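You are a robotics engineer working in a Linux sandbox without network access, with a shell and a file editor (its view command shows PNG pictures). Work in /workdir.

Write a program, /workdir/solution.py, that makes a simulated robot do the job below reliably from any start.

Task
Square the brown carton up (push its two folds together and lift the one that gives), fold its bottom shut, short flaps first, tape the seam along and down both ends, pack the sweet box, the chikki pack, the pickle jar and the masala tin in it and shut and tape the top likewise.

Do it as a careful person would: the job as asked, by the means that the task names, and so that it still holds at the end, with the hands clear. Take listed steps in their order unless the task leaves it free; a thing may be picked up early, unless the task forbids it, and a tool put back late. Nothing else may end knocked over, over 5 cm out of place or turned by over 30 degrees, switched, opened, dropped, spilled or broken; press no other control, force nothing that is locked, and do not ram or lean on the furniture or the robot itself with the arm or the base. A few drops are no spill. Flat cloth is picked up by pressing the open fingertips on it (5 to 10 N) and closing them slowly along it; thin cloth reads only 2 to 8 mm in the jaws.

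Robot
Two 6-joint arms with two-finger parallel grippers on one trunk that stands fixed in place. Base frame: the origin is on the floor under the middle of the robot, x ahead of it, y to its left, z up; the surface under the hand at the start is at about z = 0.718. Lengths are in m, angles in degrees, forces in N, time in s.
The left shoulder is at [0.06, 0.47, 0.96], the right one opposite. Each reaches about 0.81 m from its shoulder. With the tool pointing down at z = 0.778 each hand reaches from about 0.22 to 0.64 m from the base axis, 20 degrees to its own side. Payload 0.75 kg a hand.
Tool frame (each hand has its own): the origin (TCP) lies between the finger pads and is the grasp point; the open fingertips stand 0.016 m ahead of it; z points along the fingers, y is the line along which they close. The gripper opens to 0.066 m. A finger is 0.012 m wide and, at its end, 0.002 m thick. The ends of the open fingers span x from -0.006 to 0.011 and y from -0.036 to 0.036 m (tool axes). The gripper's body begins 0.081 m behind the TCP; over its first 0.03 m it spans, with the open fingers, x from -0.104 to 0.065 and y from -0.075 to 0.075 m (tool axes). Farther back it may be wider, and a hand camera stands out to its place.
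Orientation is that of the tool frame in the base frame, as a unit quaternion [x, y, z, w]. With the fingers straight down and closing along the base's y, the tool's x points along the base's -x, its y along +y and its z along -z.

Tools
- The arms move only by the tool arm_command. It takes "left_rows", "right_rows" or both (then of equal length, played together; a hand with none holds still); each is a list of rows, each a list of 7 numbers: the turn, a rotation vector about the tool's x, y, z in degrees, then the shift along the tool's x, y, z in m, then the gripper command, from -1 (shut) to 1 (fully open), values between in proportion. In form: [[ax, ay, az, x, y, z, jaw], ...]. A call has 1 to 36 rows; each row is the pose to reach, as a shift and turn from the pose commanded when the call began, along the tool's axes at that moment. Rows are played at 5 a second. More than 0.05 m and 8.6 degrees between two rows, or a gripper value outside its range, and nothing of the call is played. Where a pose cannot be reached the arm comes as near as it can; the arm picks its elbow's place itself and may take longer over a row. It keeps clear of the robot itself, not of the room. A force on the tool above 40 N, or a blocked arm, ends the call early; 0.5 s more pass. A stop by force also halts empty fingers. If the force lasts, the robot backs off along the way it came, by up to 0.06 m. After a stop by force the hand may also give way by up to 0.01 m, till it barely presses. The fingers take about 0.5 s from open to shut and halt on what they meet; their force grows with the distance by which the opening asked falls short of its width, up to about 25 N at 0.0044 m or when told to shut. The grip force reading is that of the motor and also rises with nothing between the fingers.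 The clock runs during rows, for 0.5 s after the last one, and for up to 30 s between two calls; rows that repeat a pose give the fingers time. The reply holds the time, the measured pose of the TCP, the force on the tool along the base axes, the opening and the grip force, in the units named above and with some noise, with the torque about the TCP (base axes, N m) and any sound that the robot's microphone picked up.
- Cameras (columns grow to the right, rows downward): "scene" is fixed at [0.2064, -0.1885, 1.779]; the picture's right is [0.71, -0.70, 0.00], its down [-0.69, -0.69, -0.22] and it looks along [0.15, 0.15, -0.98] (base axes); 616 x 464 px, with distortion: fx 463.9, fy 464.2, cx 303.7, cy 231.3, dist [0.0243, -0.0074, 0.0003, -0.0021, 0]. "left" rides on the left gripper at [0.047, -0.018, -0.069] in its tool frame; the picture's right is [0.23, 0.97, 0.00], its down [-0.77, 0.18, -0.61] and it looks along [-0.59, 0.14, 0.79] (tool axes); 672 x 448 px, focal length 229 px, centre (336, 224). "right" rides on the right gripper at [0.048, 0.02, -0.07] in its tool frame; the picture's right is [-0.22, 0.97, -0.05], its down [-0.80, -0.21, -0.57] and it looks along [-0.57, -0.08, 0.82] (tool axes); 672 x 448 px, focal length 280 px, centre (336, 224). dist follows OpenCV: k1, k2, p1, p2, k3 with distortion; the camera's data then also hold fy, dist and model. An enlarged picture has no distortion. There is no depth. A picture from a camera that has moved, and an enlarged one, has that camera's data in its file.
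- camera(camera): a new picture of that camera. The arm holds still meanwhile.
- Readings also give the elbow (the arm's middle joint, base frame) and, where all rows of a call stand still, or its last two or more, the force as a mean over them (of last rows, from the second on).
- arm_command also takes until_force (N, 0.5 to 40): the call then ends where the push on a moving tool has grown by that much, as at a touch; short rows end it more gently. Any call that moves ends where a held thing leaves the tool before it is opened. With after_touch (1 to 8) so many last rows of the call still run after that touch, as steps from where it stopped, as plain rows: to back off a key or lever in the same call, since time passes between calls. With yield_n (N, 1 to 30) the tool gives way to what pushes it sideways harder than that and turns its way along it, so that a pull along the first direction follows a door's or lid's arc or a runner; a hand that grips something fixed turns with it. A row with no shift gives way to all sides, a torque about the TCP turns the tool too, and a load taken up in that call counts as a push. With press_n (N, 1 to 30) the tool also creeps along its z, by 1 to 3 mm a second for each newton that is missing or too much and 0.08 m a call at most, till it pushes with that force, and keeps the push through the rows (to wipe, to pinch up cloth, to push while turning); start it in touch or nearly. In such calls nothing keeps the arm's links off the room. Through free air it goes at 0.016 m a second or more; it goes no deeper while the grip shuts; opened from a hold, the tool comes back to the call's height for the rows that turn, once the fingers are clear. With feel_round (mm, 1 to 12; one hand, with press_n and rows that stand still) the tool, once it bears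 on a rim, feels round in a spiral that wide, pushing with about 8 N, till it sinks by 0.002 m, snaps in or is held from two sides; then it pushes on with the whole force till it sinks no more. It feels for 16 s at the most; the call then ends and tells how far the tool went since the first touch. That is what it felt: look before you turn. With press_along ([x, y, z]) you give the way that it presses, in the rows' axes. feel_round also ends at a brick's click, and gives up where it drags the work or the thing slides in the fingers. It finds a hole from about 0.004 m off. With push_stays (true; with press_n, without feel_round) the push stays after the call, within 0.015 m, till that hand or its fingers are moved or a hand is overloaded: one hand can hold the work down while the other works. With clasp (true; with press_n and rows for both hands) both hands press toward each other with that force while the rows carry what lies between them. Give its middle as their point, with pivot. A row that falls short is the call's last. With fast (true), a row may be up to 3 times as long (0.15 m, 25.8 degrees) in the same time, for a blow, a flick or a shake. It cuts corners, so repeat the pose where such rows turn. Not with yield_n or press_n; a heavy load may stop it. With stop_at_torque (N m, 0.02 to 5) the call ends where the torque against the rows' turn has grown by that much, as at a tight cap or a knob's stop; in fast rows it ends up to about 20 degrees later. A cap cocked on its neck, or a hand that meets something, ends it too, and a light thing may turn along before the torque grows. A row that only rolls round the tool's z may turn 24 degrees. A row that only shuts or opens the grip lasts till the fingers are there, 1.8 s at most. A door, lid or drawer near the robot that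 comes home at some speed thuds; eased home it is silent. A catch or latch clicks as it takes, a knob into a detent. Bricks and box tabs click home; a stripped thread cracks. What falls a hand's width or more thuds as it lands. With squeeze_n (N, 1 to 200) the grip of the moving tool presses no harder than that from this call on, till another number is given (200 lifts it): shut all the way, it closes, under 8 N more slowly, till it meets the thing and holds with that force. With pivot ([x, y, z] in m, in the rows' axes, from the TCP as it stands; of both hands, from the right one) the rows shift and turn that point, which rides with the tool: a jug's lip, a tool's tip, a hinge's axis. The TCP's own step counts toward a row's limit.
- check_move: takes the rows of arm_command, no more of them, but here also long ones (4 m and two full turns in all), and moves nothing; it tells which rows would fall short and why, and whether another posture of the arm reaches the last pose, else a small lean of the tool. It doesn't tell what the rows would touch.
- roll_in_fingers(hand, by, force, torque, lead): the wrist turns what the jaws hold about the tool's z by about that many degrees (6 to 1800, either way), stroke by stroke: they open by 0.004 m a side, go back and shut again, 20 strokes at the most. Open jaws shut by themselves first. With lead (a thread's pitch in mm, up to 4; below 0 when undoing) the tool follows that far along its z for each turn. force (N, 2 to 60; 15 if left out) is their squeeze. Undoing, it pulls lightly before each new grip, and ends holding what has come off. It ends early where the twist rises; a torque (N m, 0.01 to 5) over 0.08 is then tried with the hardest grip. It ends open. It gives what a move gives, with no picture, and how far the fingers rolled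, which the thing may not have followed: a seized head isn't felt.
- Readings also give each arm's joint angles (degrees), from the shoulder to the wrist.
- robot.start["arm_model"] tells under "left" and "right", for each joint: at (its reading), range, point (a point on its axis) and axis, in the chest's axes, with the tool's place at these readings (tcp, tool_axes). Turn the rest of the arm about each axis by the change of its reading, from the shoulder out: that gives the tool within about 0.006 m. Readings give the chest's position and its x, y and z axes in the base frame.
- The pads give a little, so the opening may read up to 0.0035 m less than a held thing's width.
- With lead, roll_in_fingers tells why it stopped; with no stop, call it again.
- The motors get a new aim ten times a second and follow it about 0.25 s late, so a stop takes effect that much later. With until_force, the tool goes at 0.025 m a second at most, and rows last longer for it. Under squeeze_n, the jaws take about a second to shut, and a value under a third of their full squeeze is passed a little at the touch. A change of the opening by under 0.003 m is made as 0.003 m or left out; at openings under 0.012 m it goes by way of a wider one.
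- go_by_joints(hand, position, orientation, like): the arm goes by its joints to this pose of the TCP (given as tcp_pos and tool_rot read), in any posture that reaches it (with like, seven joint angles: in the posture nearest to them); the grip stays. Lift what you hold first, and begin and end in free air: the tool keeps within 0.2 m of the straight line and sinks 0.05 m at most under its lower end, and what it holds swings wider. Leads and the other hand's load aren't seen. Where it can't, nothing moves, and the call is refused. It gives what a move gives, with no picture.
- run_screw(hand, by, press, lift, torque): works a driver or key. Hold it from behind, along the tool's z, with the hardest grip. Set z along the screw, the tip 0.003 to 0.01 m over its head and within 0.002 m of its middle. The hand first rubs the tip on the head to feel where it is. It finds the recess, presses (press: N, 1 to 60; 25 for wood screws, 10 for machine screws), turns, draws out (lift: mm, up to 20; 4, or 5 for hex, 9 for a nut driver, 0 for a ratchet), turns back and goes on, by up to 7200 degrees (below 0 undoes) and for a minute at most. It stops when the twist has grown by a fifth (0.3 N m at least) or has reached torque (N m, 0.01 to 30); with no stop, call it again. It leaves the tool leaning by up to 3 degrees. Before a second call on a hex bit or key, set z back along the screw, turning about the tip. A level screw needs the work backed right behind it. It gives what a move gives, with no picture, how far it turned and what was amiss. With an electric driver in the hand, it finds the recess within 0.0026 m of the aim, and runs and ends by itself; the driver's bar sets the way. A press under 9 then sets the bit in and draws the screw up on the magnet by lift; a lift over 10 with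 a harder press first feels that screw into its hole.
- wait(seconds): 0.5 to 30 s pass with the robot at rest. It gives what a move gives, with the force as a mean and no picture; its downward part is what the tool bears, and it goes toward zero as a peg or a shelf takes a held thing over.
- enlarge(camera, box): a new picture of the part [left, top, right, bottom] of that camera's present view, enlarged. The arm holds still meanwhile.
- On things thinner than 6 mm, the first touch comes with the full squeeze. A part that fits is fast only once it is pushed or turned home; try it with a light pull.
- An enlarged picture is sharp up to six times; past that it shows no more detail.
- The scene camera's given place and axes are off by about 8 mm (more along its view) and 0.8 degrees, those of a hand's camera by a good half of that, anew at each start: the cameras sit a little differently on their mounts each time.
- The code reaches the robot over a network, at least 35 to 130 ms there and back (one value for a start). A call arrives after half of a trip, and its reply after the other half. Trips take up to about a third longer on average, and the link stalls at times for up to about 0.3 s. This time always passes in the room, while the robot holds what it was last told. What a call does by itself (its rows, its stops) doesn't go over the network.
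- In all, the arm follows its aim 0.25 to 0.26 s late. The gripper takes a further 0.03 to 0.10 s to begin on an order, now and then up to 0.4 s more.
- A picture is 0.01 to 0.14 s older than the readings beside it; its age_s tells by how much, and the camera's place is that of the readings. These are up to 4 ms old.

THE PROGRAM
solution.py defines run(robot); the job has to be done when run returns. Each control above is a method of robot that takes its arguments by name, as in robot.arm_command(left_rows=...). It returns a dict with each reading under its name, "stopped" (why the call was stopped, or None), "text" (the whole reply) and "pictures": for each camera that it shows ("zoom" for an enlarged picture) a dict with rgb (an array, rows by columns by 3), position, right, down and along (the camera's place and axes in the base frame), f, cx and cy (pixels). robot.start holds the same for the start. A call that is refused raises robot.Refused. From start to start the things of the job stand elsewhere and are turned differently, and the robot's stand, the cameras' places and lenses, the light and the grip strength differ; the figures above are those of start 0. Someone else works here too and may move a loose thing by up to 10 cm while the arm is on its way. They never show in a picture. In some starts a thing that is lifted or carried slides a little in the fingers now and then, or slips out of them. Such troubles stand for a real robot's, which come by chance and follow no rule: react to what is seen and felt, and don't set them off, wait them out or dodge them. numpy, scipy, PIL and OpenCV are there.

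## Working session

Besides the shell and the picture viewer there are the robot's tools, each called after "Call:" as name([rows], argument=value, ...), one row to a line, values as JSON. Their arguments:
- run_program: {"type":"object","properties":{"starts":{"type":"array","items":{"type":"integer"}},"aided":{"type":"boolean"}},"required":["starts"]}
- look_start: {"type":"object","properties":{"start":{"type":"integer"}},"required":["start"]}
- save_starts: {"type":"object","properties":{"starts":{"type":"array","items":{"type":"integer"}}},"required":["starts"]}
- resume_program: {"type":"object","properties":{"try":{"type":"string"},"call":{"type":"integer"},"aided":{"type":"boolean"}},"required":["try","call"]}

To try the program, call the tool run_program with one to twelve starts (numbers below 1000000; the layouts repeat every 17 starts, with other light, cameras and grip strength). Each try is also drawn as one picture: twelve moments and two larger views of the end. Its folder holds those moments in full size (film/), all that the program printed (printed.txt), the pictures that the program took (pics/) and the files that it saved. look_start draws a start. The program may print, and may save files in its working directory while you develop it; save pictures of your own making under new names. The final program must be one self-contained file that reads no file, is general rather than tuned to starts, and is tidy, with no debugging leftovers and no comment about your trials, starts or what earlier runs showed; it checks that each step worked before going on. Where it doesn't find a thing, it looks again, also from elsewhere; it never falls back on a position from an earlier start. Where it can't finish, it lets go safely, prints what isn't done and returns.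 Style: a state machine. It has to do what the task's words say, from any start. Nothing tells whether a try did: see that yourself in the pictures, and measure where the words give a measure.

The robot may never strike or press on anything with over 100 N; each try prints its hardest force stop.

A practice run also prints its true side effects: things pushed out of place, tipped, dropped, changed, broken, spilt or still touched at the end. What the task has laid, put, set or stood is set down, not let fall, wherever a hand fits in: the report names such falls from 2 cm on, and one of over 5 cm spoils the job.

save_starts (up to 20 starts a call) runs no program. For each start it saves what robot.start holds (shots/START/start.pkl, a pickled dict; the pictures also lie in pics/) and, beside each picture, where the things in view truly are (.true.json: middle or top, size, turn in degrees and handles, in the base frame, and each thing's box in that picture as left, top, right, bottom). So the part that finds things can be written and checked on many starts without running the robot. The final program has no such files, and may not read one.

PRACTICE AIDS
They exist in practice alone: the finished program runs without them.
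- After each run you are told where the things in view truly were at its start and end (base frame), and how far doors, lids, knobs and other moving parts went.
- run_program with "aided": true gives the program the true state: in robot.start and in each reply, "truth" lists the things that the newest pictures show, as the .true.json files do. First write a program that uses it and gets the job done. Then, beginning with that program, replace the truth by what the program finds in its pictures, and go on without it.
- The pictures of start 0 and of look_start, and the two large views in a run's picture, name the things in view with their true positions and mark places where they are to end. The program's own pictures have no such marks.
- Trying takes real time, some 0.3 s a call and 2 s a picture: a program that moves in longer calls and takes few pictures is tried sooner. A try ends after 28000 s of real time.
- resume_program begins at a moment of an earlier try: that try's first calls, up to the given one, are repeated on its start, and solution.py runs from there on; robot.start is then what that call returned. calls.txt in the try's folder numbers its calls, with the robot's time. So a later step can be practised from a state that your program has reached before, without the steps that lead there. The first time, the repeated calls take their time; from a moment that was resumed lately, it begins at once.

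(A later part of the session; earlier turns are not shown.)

```bash
cd /workdir && ls && wc -l src/*.py && cat b.sh l.sh mk.py ed.py exp/j.py
```

```text
b.sh
dry.py
dry2.py
dv.py
ed.py
exp
fallback_solution.py
gsim.py
l.sh
ld.py
mk.py
mont.py
old
pics
pv.py
rep.py
runs
shots
show.sh
sim.py
simq.sh
solution.py
src
start0
tmp
tr.py
   341 src/arms.py
    66 src/arms0.py
   240 src/dev.py
     2 src/devcal.py
   246 src/drv.py
   366 src/eyes.py
   951 src/job.py
   147 src/kin.py
     9 src/main.py
   304 src/vis.py
  2672 total
#!/bin/bash
# b.sh run [start] : brief logs
for d in /workdir/runs/$(printf %03d $1)_*start${2:-*}; do echo "== $(basename $d)"; grep -v '^ \[' $d/log.txt | sed 's/^\*//' | cut -c1-${W:-210} | tail -n ${N:-400}; done
#!/bin/bash
# l.sh run start from to : full log lines
awk -v a=$3 -v b=$4 '{n=$0; sub(/^.\[/,"",n); n=n+0; if(n>=a&&n<=b)print}' /workdir/runs/$(printf %03d $1)_*start$2/log.txt | grep -av '\] pic \|TEXT stopped' | cut -c2-${W:-200}
#!/usr/bin/env python3
"""mk.py exp.py [run mark] : build solution.py from parts"""
import sys,pickle,glob,re
exp=open(sys.argv[1]).read()
m=re.match(r'#parts (.*)',exp)
parts=m.group(1).split() if m else ['kin','arms0','dev']
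src=''.join(open(f'src/{p}.py').read() for p in parts)
call0,state=0,None
if len(sys.argv)>2:
    n,_,st=sys.argv[2].partition(':'); d=glob.glob(f'runs/{int(n):03d}_*'+(f'start{st}' if st else ''))[0]
    call0,state=pickle.load(open(d+'/marks.pkl','rb'))[sys.argv[3]]
    print('resume',d,'call',call0)
src+=f'\nCALL0={call0}\nSTATE={state!r}\n'+exp
open('solution.py','w').write(src)
compile(src,'solution.py','exec')
def sub(f,*pairs):
    f=f if '/' in f or '.' in f else f'/workdir/src/{f}.py'
    s=open(f).read()
    for a,b in zip(pairs[::2],pairs[1::2]):
        assert s.count(a)==1,(f,a,s.count(a))
        s=s.replace(a,b)
    open(f,'w').write(s)
def between(f,a,b,new):
    f=f if '/' in f or '.' in f else f'/workdir/src/{f}.py'
    s=open(f).read(); assert s.count(a)==1,(a,s.count(a))
    i=s.index(a); j=len(s) if b is None else s.index(b,i+len(a))
    open(f,'w').write(s[:i]+new+s[j:])
#parts kin vis arms eyes job drv
def setup(J, spy): return None
def stop(J, name, troubles): return troubles >= 3 or (name not in ('clear_table', 'pack') and J.visits[name] >= 4)
```

```bash
cd /workdir && cat src/job.py | sed -n 1,520p
```

```text
# ---------------------------------------------------------------- loose things

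GUN = 'tape gun'
GUN_BLOCKS = [block((-0.054, 0.054), (-0.054, 0.054), (0, 0.058)), block((-0.19, -0.05), (-0.037, -0.016), (0, 0.046)),
              block((0.04, 0.118), (-0.073, -0.02), (0, 0.058))]
GUN_GRASP = placed(lean(EX, 46, True), (0.004, 0, 0.006), (-0.069, -0.0265, 0.018))
GUN_BRACED = placed(lean(EX, 39, True), (0.004, 0, 0.006), (-0.0715, -0.0265, 0.018))  # its tail rests against the hand
ROLLER = vec(0.1055, -0.061, 0.029)
FLAT_SPOT, STAND_SPOT = vec(0.43, -0.07, -90), vec(0.39, -0.04, -90)
BOTTOM_SPOT, PACK_SPOT, TOP_SPOT = vec(0.38, -0.09, -15), vec(0.385, 0.03, -20), vec(0.402, -0.075, -20)
SEARCH_SPOTS = ((0.45, 0.2), (0.55, -0.15), (0.45, -0.5), (0.45, 0.45))


def is_round(name):
    return GOODS[name][0] == GOODS[name][1]


def rim_points(shapes):
    """Points along the footprints of upright blocks."""
    return np.vstack([np.linspace(shape[i], shape[j], 4, endpoint=False) for shape in shapes for i, j in ((0, 2), (2, 6), (6, 4), (4, 0))])


def hover(T, table):
    """From where the hand's camera sees what is to be grasped at T."""
    return shifted(T, 0.03 * T[:3, 0] * (1, 1, 0) + (table + 0.11 - apply(T, TIP)[2]) * EZ)


class Bench:
    """The goods and the tape gun: finding, taking, moving and setting them down."""

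    def __init__(self, body, eyes):
        self.body, self.eyes = body, eyes
        self.frames, self.halves = {}, {}
        self.load = self.hand = self.hold = self.first_hold = None
        self.gun_home = None
        self.open_carton = [box_of(part) for part in Carton(PACK_SPOT, 90, ON_BOTTOM, (-77, 0, -77, 0), (90,) * 4).parts(TABLE)]

    def shapes(self, name, frame):
        return [apply(frame, b) for b in GUN_BLOCKS] if name == GUN else [corners((frame, self.halves[name]))]

    def note(self, name, frame):
        self.frames[name] = frame
        self.body.things[name] = [box_of(shape) for shape in self.shapes(name, frame)]

    def clear_of(self, skip):
        """The floor plan's distances from all things but these."""
        return distance_plan([corners(box) for name, boxes in self.body.things.items() if name not in skip for box in boxes])

    def spot(self, name, *views):
        """Note where these views show a thing; whether they do."""
        before = self.frames.get(name)
        if name == GUN:
            frame = self.eyes.find_gun(views)
        else:
            frame, half = self.eyes.find_good(name, views[0], None if before is None else before[:3, 3]) or (None, None)
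            if frame is not None:
                self.halves[name] = (half + self.halves.get(name, half)) / 2
                if before is not None and is_round(name):
                    frame[:3, :3] = before[:3, :3]
                elif before is not None and frame[:3, 0] @ before[:3, 0] < 0:
                    frame = frame @ upright(0, 0, 0, 180)
        if frame is not None:
            self.note(name, frame)
        return frame is not None

    def seek(self, names, hands):
        """Find things anew: with the scene camera while these hands are out of its way, else with their cameras."""
        body, eyes = self.body, self.eyes
        spots = [vec(*xy, body.table) for xy in SEARCH_SPOTS]
        if names == [GUN]:
            spots.sort(key=lambda at: at[1])

        def views():
            for h in hands:
                body.travel(h, REST)
            for at in spots:
                yield eyes.zoom(at, 0.28)
            for turn in range(2):
                for at in spots:
                    h = min(hands, key=lambda h: np.linalg.norm(at - shoulder(h)))
                    for q in eyes.viewpoints(h, at, 0.3, 0.42, 2)[turn:turn + 1]:
                        body.travel(h, q)
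                        yield eyes.shot(h)

        for view in views():
            names = [name for name in names if not self.spot(name, view)]
            if not names:
                return
        raise Trouble(f'the {names[0]} is not to be found')

    def reach_for(self, name, hand, hold, opening=OPEN):
        """Put the open fingers round a thing, looking on the way whether it is still there."""
        body = self.body

        def look():
            before = self.frames[name]
            if not self.spot(name, self.eyes.shot(hand), *([self.eyes.shot('scene')] if name == GUN else [])):
                self.seek([name], [hand])
            distance, angle = gap(before, self.frames[name])
            if distance > 0.012 or angle > 6:
                raise Trouble(f'the {name} has been moved')
            return self.frames[name] @ hold

        T = self.frames[name] @ hold
        body.grip(opening, hand)
        body.travel(hand, raised(T, 0.1) if name == GUN else hover(T, body.table), [raised(T, 0.05), T])
        T = look()
        body.travel(hand, raised(T, 0.045), [T])
        body.settle(hand)
        T = blend(T, look(), 0.5)
        if gap(body[hand].aim, T)[0] > 0.06:
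            body.travel(hand, raised(T, 0.045), [T])
        for height in (0.011, 0):
            body.move(**{hand: raised(T, height)}, speed=0.04)
            if body[hand].tool[2, 3] - T[2, 3] > height + 0.006:
                raise Trouble(f'the fingers did not get round the {name}')
        body.settle(hand, within=0.003)

    def take(self, name, hand, hold):
        """Grasp a thing and lift it."""
        body, arm = self.body, self.body[hand]
        if name == GUN:
            width, squeeze, weight, balls = 0.021, 200, 3.0, vec((-0.01, -0.01, 0.029, 0.065), (0.09, -0.05, 0.029, 0.04))
        else:
            x, y, z = self.halves[name]
            width, squeeze, weight, balls = 2 * y, 10, 1.5, vec(*[(k * (x - y), 0, 0, math.hypot(y, z)) for k in (0, -1, 1)])
        self.reach_for(name, hand, hold)
        body.grip(0, hand, squeeze=squeeze)
        if abs(arm.width - width) > 0.009:
            raise Trouble(f'the {name} is not in the jaws')
        self.load, self.hand = name, hand
        self.hold = self.first_hold = GUN_BRACED if name == GUN else hold
        del body.things[name]
        arm.held = np.c_[apply(inv(self.hold), balls[:, :3]), balls[:, 3]]
        arm.weight = (weight, arm.held[0, :3])
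        body.move(**{hand: raised(arm.aim, 0.03)}, speed=0.03)
        body.move(**{hand: raised(arm.aim, 0.03)})

    def check_hold(self):
        """See how the load sits in the fingers now."""
        name = self.load
        if self.body[self.hand].width < 0.012:
            raise Trouble(f'the {name} has slipped out')
        if name == GUN:
            looks = [(GUN_RED, red_map), ([GUN_ROLL], roll_map)]
        elif name in COLOURS:
            looks = [([coloured_part(name, 2 * self.halves[name])], COLOURS[name])]
        else:
            return
        hold = self.eyes.find_held(self.hand, looks, self.first_hold, self.hold)
        if hold is not None:
            self.hold = hold

    def release(self, frame, opening=OPEN):
        arm = self.body[self.hand]
        arm.weight, arm.held = (0.0, TIP), np.zeros((0, 4))
        self.note(self.load, frame)
        self.load = None
        self.body.grip(opening, self.hand)

    def set_down(self, frame):
        """Carry the load to a place on the table and let go of it there."""
        body, hand = self.body, self.hand
        body.travel(hand, raised(frame @ self.hold, 0.05), [frame @ self.hold])
        self.check_hold()
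        T = frame @ self.hold
        body.move(**{hand: raised(T, 0.015)}, settle=0.002)
        body.move(**{hand: raised(T, -0.001)}, speed=0.02)
        self.release(frame)
        body.move(**{hand: raised(T, 0.07)})

    def grasp(self, name, turn, tilt, offset=0.0, side=0):
        """The tool's pose in the frame of one of the goods."""
        depth = 0.015 if name == 'chikki pack' else 0.019
        return upright(0, 0, 0, turn) @ placed(rot(EX, side) @ lean(EX, 90 - tilt), TIP, (offset, 0, self.halves[name][2] - depth))

    def grasps(self, name):
        turns, sides = (range(0, 360, 30), (0,)) if is_round(name) else ((0, 180), (0, 14, -14, 25, -25))
        return (self.grasp(name, turn, tilt, -0.0005 * tilt * (not is_round(name)), side) for side in sides for tilt in (0, 15, 30, -15, 42) for turn in turns)

    def within_reach(self, name):
        """Whether the left hand will get at the thing once the open carton stands there."""
        return any(self.graspable(name, 'left', hold, self.frames[name], -0.002, (*GOODS, 'carton'), self.open_carton) for hold in self.grasps(name))

    def graspable(self, name, hand, hold, frame, margin=0.002, skip=(), also=()):
        T, table = frame @ hold, self.body.table
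        if max(box[0][2, 3] for box in self.body.things['carton']) < table + 0.02:
            skip = (*skip, 'carton')
        return self.body.can(hand, [raised(T, 0.1) if name == GUN else hover(T, table), raised(T, 0.05), T], (name, *skip), margin, also, 50 if name == GUN else 30)

    def packing_grasp(self, name, frame, margin=0.002, skip=()):
        """A grasp from above with which the left hand can take the thing from beside the open carton, or None."""
        if is_round(name):
            out = heading(frame[:3, 3] - shoulder('left')) - heading(frame[:3, 0])
            holds = [self.grasp(name, out + turn, 10) for turn in sorted(range(-150, 151, 30), key=abs)]
        else:
            holds = sorted((self.grasp(name, turn, 0, 0.013) for turn in (0, 180)), key=lambda hold: (frame @ hold)[:3, 0] @ (0.5, -1, 0))
        return next((hold for hold in holds if self.graspable(name, 'left', hold, frame, margin, (*skip, 'carton'), self.open_carton)), None)

    def footprint(self, name):
        return drum(self.halves[name][0], (0,), n=12) if name != GUN and is_round(name) else rim_points(self.shapes(name, np.eye(4)))

    def stands_in(self, name, zone):
        return plan_at(distance_plan(zone), apply(self.frames[name], self.footprint(name))).min() < 0.002

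    def plan_move(self, name, zone, to_pack, skip=()):
        """A hand, a grasp and a place out of the zone, best one to pack the thing from; else a place nearer to the left hand."""
        here = self.frames[name]
        places = block(np.arange(0.24, 0.76, 0.012), np.arange(-0.1, 0.6, 0.012), (0,) if is_round(name) else range(0, 360, 30))
        frames = np.array([upright(x, y, self.body.table + self.halves[name][2], yaw) for x, y, yaw in places])
        rims = np.einsum('nij,kj->nki', frames[:, :3, :3], self.footprint(name)) + frames[:, None, :3, 3]
        free, outside, inside = (plan_at(plan, rims).min(1) for plan in (self.clear_of((name, *skip)), distance_plan(zone), self.eyes.inside))
        beside = plan_at(distance_plan(map(corners, self.open_carton)), places)
        far = np.linalg.norm(places[:, :2] - shoulder('left')[:2], axis=1)
        safe = (free > 0.025) & (inside > 0.012)
        cost = (0.1 * np.linalg.norm(places[:, :2] - here[:2, 3], axis=1) + np.maximum(far, 0.56)
                - np.minimum(free, 0.035) - np.minimum(outside, 0.02) - np.minimum(inside, 0.025))
        nearer = far < np.linalg.norm((here[:3, 3] - shoulder('left'))[:2]) - 0.03
        goals = (('left', (outside > 0.01) & (beside > 0.05) & (far < 0.61), cost, True),
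                 ('left', (outside > 0.01) & (far < 0.72) & (not to_pack), cost, False),
                 ('right', nearer, 0.5 * far + cost, False))
        for hand, allowed, order, final in goals:
            ranked = frames[safe & allowed][np.argsort(order[safe & allowed])]
            holds = [hold for hold in self.grasps(name) if self.graspable(name, hand, hold, here, skip=skip)]
            for hold in holds[::len(holds) // 10 + 1]:
                for frame in (*ranked[:40], *ranked[40::len(ranked) // 200 + 1]):
                    if is_round(name):
                        swing = heading(frame[:3, 3] - shoulder(hand)) - heading(here[:3, 3] - shoulder(hand))
                        frame = pose(frame[:3, 3], rot(EZ, swing) @ here[:3, :3])
                    if self.graspable(name, hand, hold, frame, 0.006, skip, self.open_carton * (hand == 'left' and not final)):
                        if not final or self.packing_grasp(name, frame, 0.01, skip) is not None:
                            return hand, hold, frame
        return None

    def move_aside(self, name, zone, to_pack=False):
        """Move one of the goods out of the zone; whether there was a way to."""
        plan = self.plan_move(name, zone, to_pack)
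        if plan:
            self.take(name, *plan[:2])
            self.set_down(plan[2])
        return bool(plan)

    def make_way(self, name, zone, to_pack=False):
        """Move one of the goods that keep this one from being moved; whether there was a way to."""
        others = [other for other in GOODS if other in self.frames and other != name]
        for group in [*([other] for other in others), others]:
            if plan := self.plan_move(name, zone, to_pack, group):
                needed = [drum(0.11, (0,), self.frames[name][:2, 3]), drum(0.09, (0,), plan[2][:2, 3])]
                if any(self.stands_in(other, needed) and self.move_aside(other, zone + needed) for other in group):
                    return True
        return False

    def gun_handy(self, frame, zone, margin):
        return plan_at(zone, apply(frame, self.footprint(GUN))).min() > margin and all(
            self.graspable(GUN, 'right', GUN_GRASP, frame @ upright(0, 0, 0, turn), margin) for turn in np.linspace(-400, 400, 5) * margin)

    def slide_gun(self, goals):
        """Slide the gun by its handle to the first of these places to which there is a way."""
        body, here, room = self.body, self.frames[GUN], self.clear_of([GUN])
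        holds = [placed(rot(EX, side) @ lean(EX, dip, flipped), TIP, (-0.085, -0.0265, 0.02))
                 for side in (0, 12, -12) for dip in (90, 110) for flipped in (False, True)]
        holds = [hold for hold in holds if self.graspable(GUN, 'right', hold, here, 0.006)]
        least = min(plan_at(room, rim_points(self.shapes(GUN, here))).min(), 0.012)
        for goal in goals:
            for hold in holds:
                way = [blend(here @ hold, goal @ hold, t) for t in np.linspace(0, 1, 9)]
                rims = np.vstack([rim_points(self.shapes(GUN, T @ inv(hold))) for T in way])
                if plan_at(room, rims).min() >= least and body.can('right', [raised(way[0], 0.1), *way, raised(way[-1], 0.07)], [GUN]):
                    self.reach_for(GUN, 'right', hold, 0.05)
                    body.grip(0, 'right', squeeze=12)
                    if self.gun_home is None:
                        self.gun_home = self.frames[GUN]
                    body.move(right=way[-1], speed=0.05, spin=20)
                    self.note(GUN, goal)
                    body.grip(0.05, 'right')
                    body.move(right=raised(way[-1], 0.07))
                    if not self.spot(GUN, self.eyes.shot('right'), self.eyes.shot('scene')):
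                        self.seek([GUN], ['right'])
                    return
        raise Trouble('there is no way to slide the tape gun')

    def make_gun_handy(self, zone):
        """Slide the gun out of the zone to where it can be taken for taping, if it has to be; whether it was slid."""
        here, zone = self.frames[GUN], distance_plan(zone)
        if self.gun_handy(here, zone, 0.004):
            return False
        goals = [upright(x, y, self.body.table, yaw) for x, y, yaw in block(np.arange(0.38, 0.66, 0.02), np.arange(-0.66, -0.38, 0.02), range(-40, 70, 10))]
        goals.sort(key=lambda goal: np.dot(gap(here, goal), (1, 0.0015)))
        self.slide_gun(goal for goal in goals if self.gun_handy(goal, zone, 0.018))
        return True


# ---------------------------------------------------------------- the job

SQUARING_ZONE = [block((-0.17, 0.265), (-0.133, 0.133), (0,)), block((-0.25, 0.405), (-0.085, 0.085), (0,))]
STANDING_ZONE = [apply(upright(x, y, 0, yaw), block((-a, a), (-b, b), (0,)))
                 for x, y, yaw in (BOTTOM_SPOT, PACK_SPOT, TOP_SPOT) for a, b in ((0.13, 0.11), (0.18, 0.045), (0.05, 0.225))]
WATCH = vec(50, -38, 125, 0, 58, 0)
SLOTS = {'sweet box': (-0.01, 0.0), 'chikki pack': (0.056, 0.0), 'pickle jar': (-0.002, 0.032), 'masala tin': (-0.002, -0.032)}
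MM = 0.001
SHUT = 72
STEPS = ['square the carton', 'tape the bottom', *(f'pack the {name}' for name in GOODS), 'tape the top', 'put the tape gun back']
MOST_VISITS, MOST_TROUBLES = 16, 14


def at_flap(side, angle, radius):
    """A point on a long flap that is folded in by an angle, in the rim's frame."""
    return vec(0, side * ((WIDE + BOARD) / 2 - radius * sind(angle)), radius * cosd(angle))


def on_seam(x, y, z, dip):
    """The left hand with its fingertips side by side along the seam, in the rim's frame."""
    return placed(lean(-EY, dip, True), TIP_BACK, vec(x, y, z) * MM)


def gun_at(x, z, pitch):
    """The gun upright over the seam with its roller at x, z, in the rim's frame."""
    return placed(rot(EY, pitch) @ np.column_stack([unit(EX - EZ), unit(EX + EZ), -EY]), ROLLER, vec(x, 0, z) * MM)


class Job:
    """The states of the job. Each begins with a look, checks its own outcome and returns the next state."""

    def __init__(self, robot):
        self.body = Body(robot)
        self.eyes = Eyes(self.body)
        self.bench = Bench(self.body, self.eyes)
        self.carton = self.site = self.packing = None
        self.done = []
        self.patching = False
        self.visits = collections.Counter()

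    # -- looking at the carton

    @property
    def frame(self):
        return self.carton.frame(self.body.table)

    @property
    def unpacked(self):
        return [name for name in GOODS if f'pack the {name}' not in self.done]

    def expect(self, carton=None):
        self.carton = carton or self.carton
        self.body.things['carton'] = [box_of(part) for part in self.carton.parts(self.body.table)]

    def glance(self, free=None):
        """Find the carton from where the hands are."""
        carton = self.carton
        views = [self.eyes.zoom(carton.parts(self.body.table).mean((0, 1)), 0.27), *map(self.eyes.shot, HANDS)]
        self.eyes.find_carton(views, carton, free or {0: 4, ON_BOTTOM: 8, ON_FLAPS: 12}[carton.rim])
        self.expect()
        return views

    def inspect(self):
        """Stand back and find the carton."""
        self.expect()
        for h in HANDS:
            self.body.travel(h, WATCH)
        self.body.grip(OPEN, *HANDS)
        return self.glance()

    def approach(self, opening, **ways):
        """Bring hands to the starts of their ways, and make sure that the carton has stayed put meanwhile."""
        self.body.grip(opening, *ways)
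        for h, way in ways.items():
            self.body.travel(h, way[0], way[1:])
        self.body.settle(*ways)
        now = copy.copy(self.carton)
        self.eyes.find_carton([self.eyes.zoom(self.frame[:3, 3], 0.3)], now, 3)
        if not now.near(self.carton.place, 0.015, 6):
            raise Trouble('the carton has been moved')

    def both(self, opening, stance, steps, speed=0.035):
        """Both hands in step from either side; stance(side, *step) is a pose and a push in the rim's frame."""
        K = self.frame
        if opening is not None:
            self.approach(opening, **{h: [K @ stance(SIDE[h], *step)[0] for step in steps] for h in HANDS})
            steps = steps[1:]
        for step in steps:
            goals = {}
            for h in HANDS:
                T, push = stance(SIDE[h], *step)
                goals[h] = K @ T
                self.body.bear(h, K[:3, :3] @ push)
            self.body.move(**goals, speed=speed, spin=22)

    def look_round(self, count):
        """Pictures of the flat carton from postures of both arms that differ as much as can be."""
        body, views = self.body, {h: [] for h in HANDS}
        for h in HANDS:
            choice, tour = self.eyes.viewpoints(h, apply(self.frame, (WIDE / 2, 0, 0)), 0.26, 0.45, 80), [REST]
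            for _ in range(count):
                tour.append(max(choice, key=lambda q: min(np.linalg.norm((q - p) * (1.5, 1.5, 1, 1, 1, 0.5)) for p in tour)))
            tour = tour[1:]
            while tour:
                body.travel(h, tour.pop(int(np.argmin([np.abs(q - body[h].goal).max() for q in tour]))))
                views[h].append(self.eyes.shot(h))
            body.travel(h, REST)
        return views

    # -- getting ready

    def survey(self):
        """Find how the arms and cameras truly stand, and where everything is."""
        body, eyes = self.body, self.eyes
        body.things = {'unknown': [(pose((0.5, 0, 0.75)), vec(0.5, 1, 0.05)), (pose((0.82, 0, 0.85)), vec(0.2, 0.7, 0.15))]}
        for h in sorted(HANDS, key=lambda h: -abs(body[h].tool[1, 3])):
            body.travel(h, REST)
        scene = eyes.shot('scene')
        eyes.balance([scene])
        self.carton = Carton(eyes.find_flat([scene]), 2.1)
        flat = self.carton.place
        eyes.balance([scene], flat)
        views = self.look_round(8)
        for h in HANDS:
            eyes.balance(views[h], flat)
            eyes.fit_mount(h, views[h])
        flat = eyes.calibrate([scene, *views['left'], *views['right']], flat)
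        eyes.find_table(scene)
        body.things = {'leaflet': [eyes.find_leaflet(scene)], 'unknown': body.things['unknown'][:1]}
        self.expect(Carton(flat, 2.1))
        self.bench.seek(list(GOODS), HANDS)
        if not self.bench.spot(GUN, scene, *views['right']):
            self.bench.seek([GUN], HANDS)
        del body.things['unknown']
        return self.clear_table

    def flat_way(self):
        """The flat carton's frames on the way to a spot that keeps off the gun and the leaflet, and the zone needed for squaring it there."""
        middle, room = pose((WIDE / 2, 0, 0)), distance_plan(map(corners, self.body.things['leaflet']))
        if self.site is None:
            sites = [upright(FLAT_SPOT[0], FLAT_SPOT[1] + left, self.body.table, FLAT_SPOT[2]) for left in np.linspace(0, 0.07, 8)]
            self.site = next((T for T in sites if not self.bench.stands_in(GUN, [apply(T, shape + 0.015 * EX) for shape in SQUARING_ZONE])), sites[4])
        for back in (0, 0.01, 0.02, 0.03, 0.04):
            way = [blend(self.frame @ middle, shifted(self.site, -back * EX) @ middle, t) @ inv(middle) for t in np.linspace(0, 1, 9)]
            swept = [apply(T @ middle, block((-0.19, 0.19), (-0.133, 0.133), (0, 0.01))) for T in way]
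            if plan_at(room, rim_points(swept[2:])).min() > 0.015:
                break
        return way, swept + [apply(way[-1], shape) for shape in SQUARING_ZONE]

    def make_room(self, zone):
        """Move one thing that is in the zone or out of reach, if there is one; whether there was."""
        bench = self.bench
        amiss = [name for name in self.unpacked if bench.stands_in(name, zone) or not bench.within_reach(name)]
        if not amiss:
            return bench.make_gun_handy(zone)
        first = self.unpacked[0]
        if bench.packing_grasp(first, bench.frames[first], -0.002, GOODS) is None and bench.move_aside(first, zone, True):
            return True
        if any(move(name, zone) for move in (bench.move_aside, bench.make_way) for name in amiss):
            return True
        raise Trouble(f'there is no way to move the {amiss[0]} aside')

    def clear_table(self):
        """Move the goods and the gun out of the way of the carton and the hands."""
        if self.make_room(STANDING_ZONE + self.flat_way()[1]):
            self.bench.seek(self.unpacked, HANDS)
            return self.clear_table
        return self.slide_flat

    def slide_flat(self):
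        """Slide the flat carton under the fingertips to where both hands can work on it."""
        body = self.body
        self.inspect()
        way = self.flat_way()[0]
        if self.carton.near(vec(*way[-1][:2, 3], FLAT_SPOT[2]), 0.012, 4):
            return self.calibrate

        def touch(hand, frames, spots):
            out = unit((apply(inv(frames[4]), -shoulder(hand) + 2 * frames[4][:3, 3])) * (1, 1, 0))
            for dip, spot in itertools.product((90, 75, 60), spots):
                poses = [F @ placed(lean(out, dip), TIP_FRONT, (*spot, 0.0085 + 0.01 * spot[0])) for F in frames]
                poses = [raised(poses[0], 0.05), *poses, raised(poses[-1], 0.05)]
                if plan_at(self.eyes.inside, poses[1][:3, 3]) > 0.04 and body.can(hand, poses, ['carton']):
                    return poses
            return None

        ways = {h: touch(h, way, [(u, v) for v in (0, -0.04, 0.04, -0.09, 0.09)]) for h, u in zip(HANDS, (-0.07, 0.2))}
        if not all(ways.values()):
            shift = apply(way[-1], (WIDE / 2, 0, 0)) - apply(way[0], (WIDE / 2, 0, 0))
            ways = {'right': touch('right', [shifted(way[0], shift * t) for t in np.linspace(0, 0.7, 9)], [(WIDE / 2, 0), (WIDE / 2, 0.04)])}
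            if not ways['right']:
                raise Trouble('the flat carton is out of reach')
        self.approach(OPEN, **ways)
        body.move(**{h: way[1] for h, way in ways.items()}, speed=0.04)
        for h in ways:
            body.bear(h, -3 * EZ)
        body.move(**{h: way[1:2] + way[1:-1] for h, way in ways.items()}, speed=0.05, spin=12)
        for h in ways:
            body.bear(h)
        body.move(**{h: way[-1] for h, way in ways.items()})
        self.carton.place[:] = vec(*way[-1][:2, 3], FLAT_SPOT[2]) if len(ways) == 2 else self.carton.place + np.r_[0.7 * shift[:2], 0]
        self.inspect()
        return self.clear_table

    def calibrate(self):
        """Refine the arms' and cameras' fit where the work is done."""
        views = self.look_round(6)
        scene = self.eyes.zoom(apply(self.frame, (WIDE / 2, 0, 0)), 0.27)
        self.expect(Carton(self.eyes.calibrate([scene, *views['left'], *views['right']], self.carton.place), 2.1))
        return self.square

    # -- squaring

    def square(self):
        """The left hand stops one fold; the right one pushes the other toward it and lifts it, past square, as card springs back."""
        body = self.body
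        self.inspect()
        if self.carton.opening > 72:
            self.done.append('square the carton')
            return self.stand_up
        F = self.frame
        u = F[:3, 0]

        def stop(dip):
            return F @ placed(lean(EX, dip), TIP_BACK, (-LONG / 2 - 0.004, 0, 0.0104 * cosd(dip)))
```

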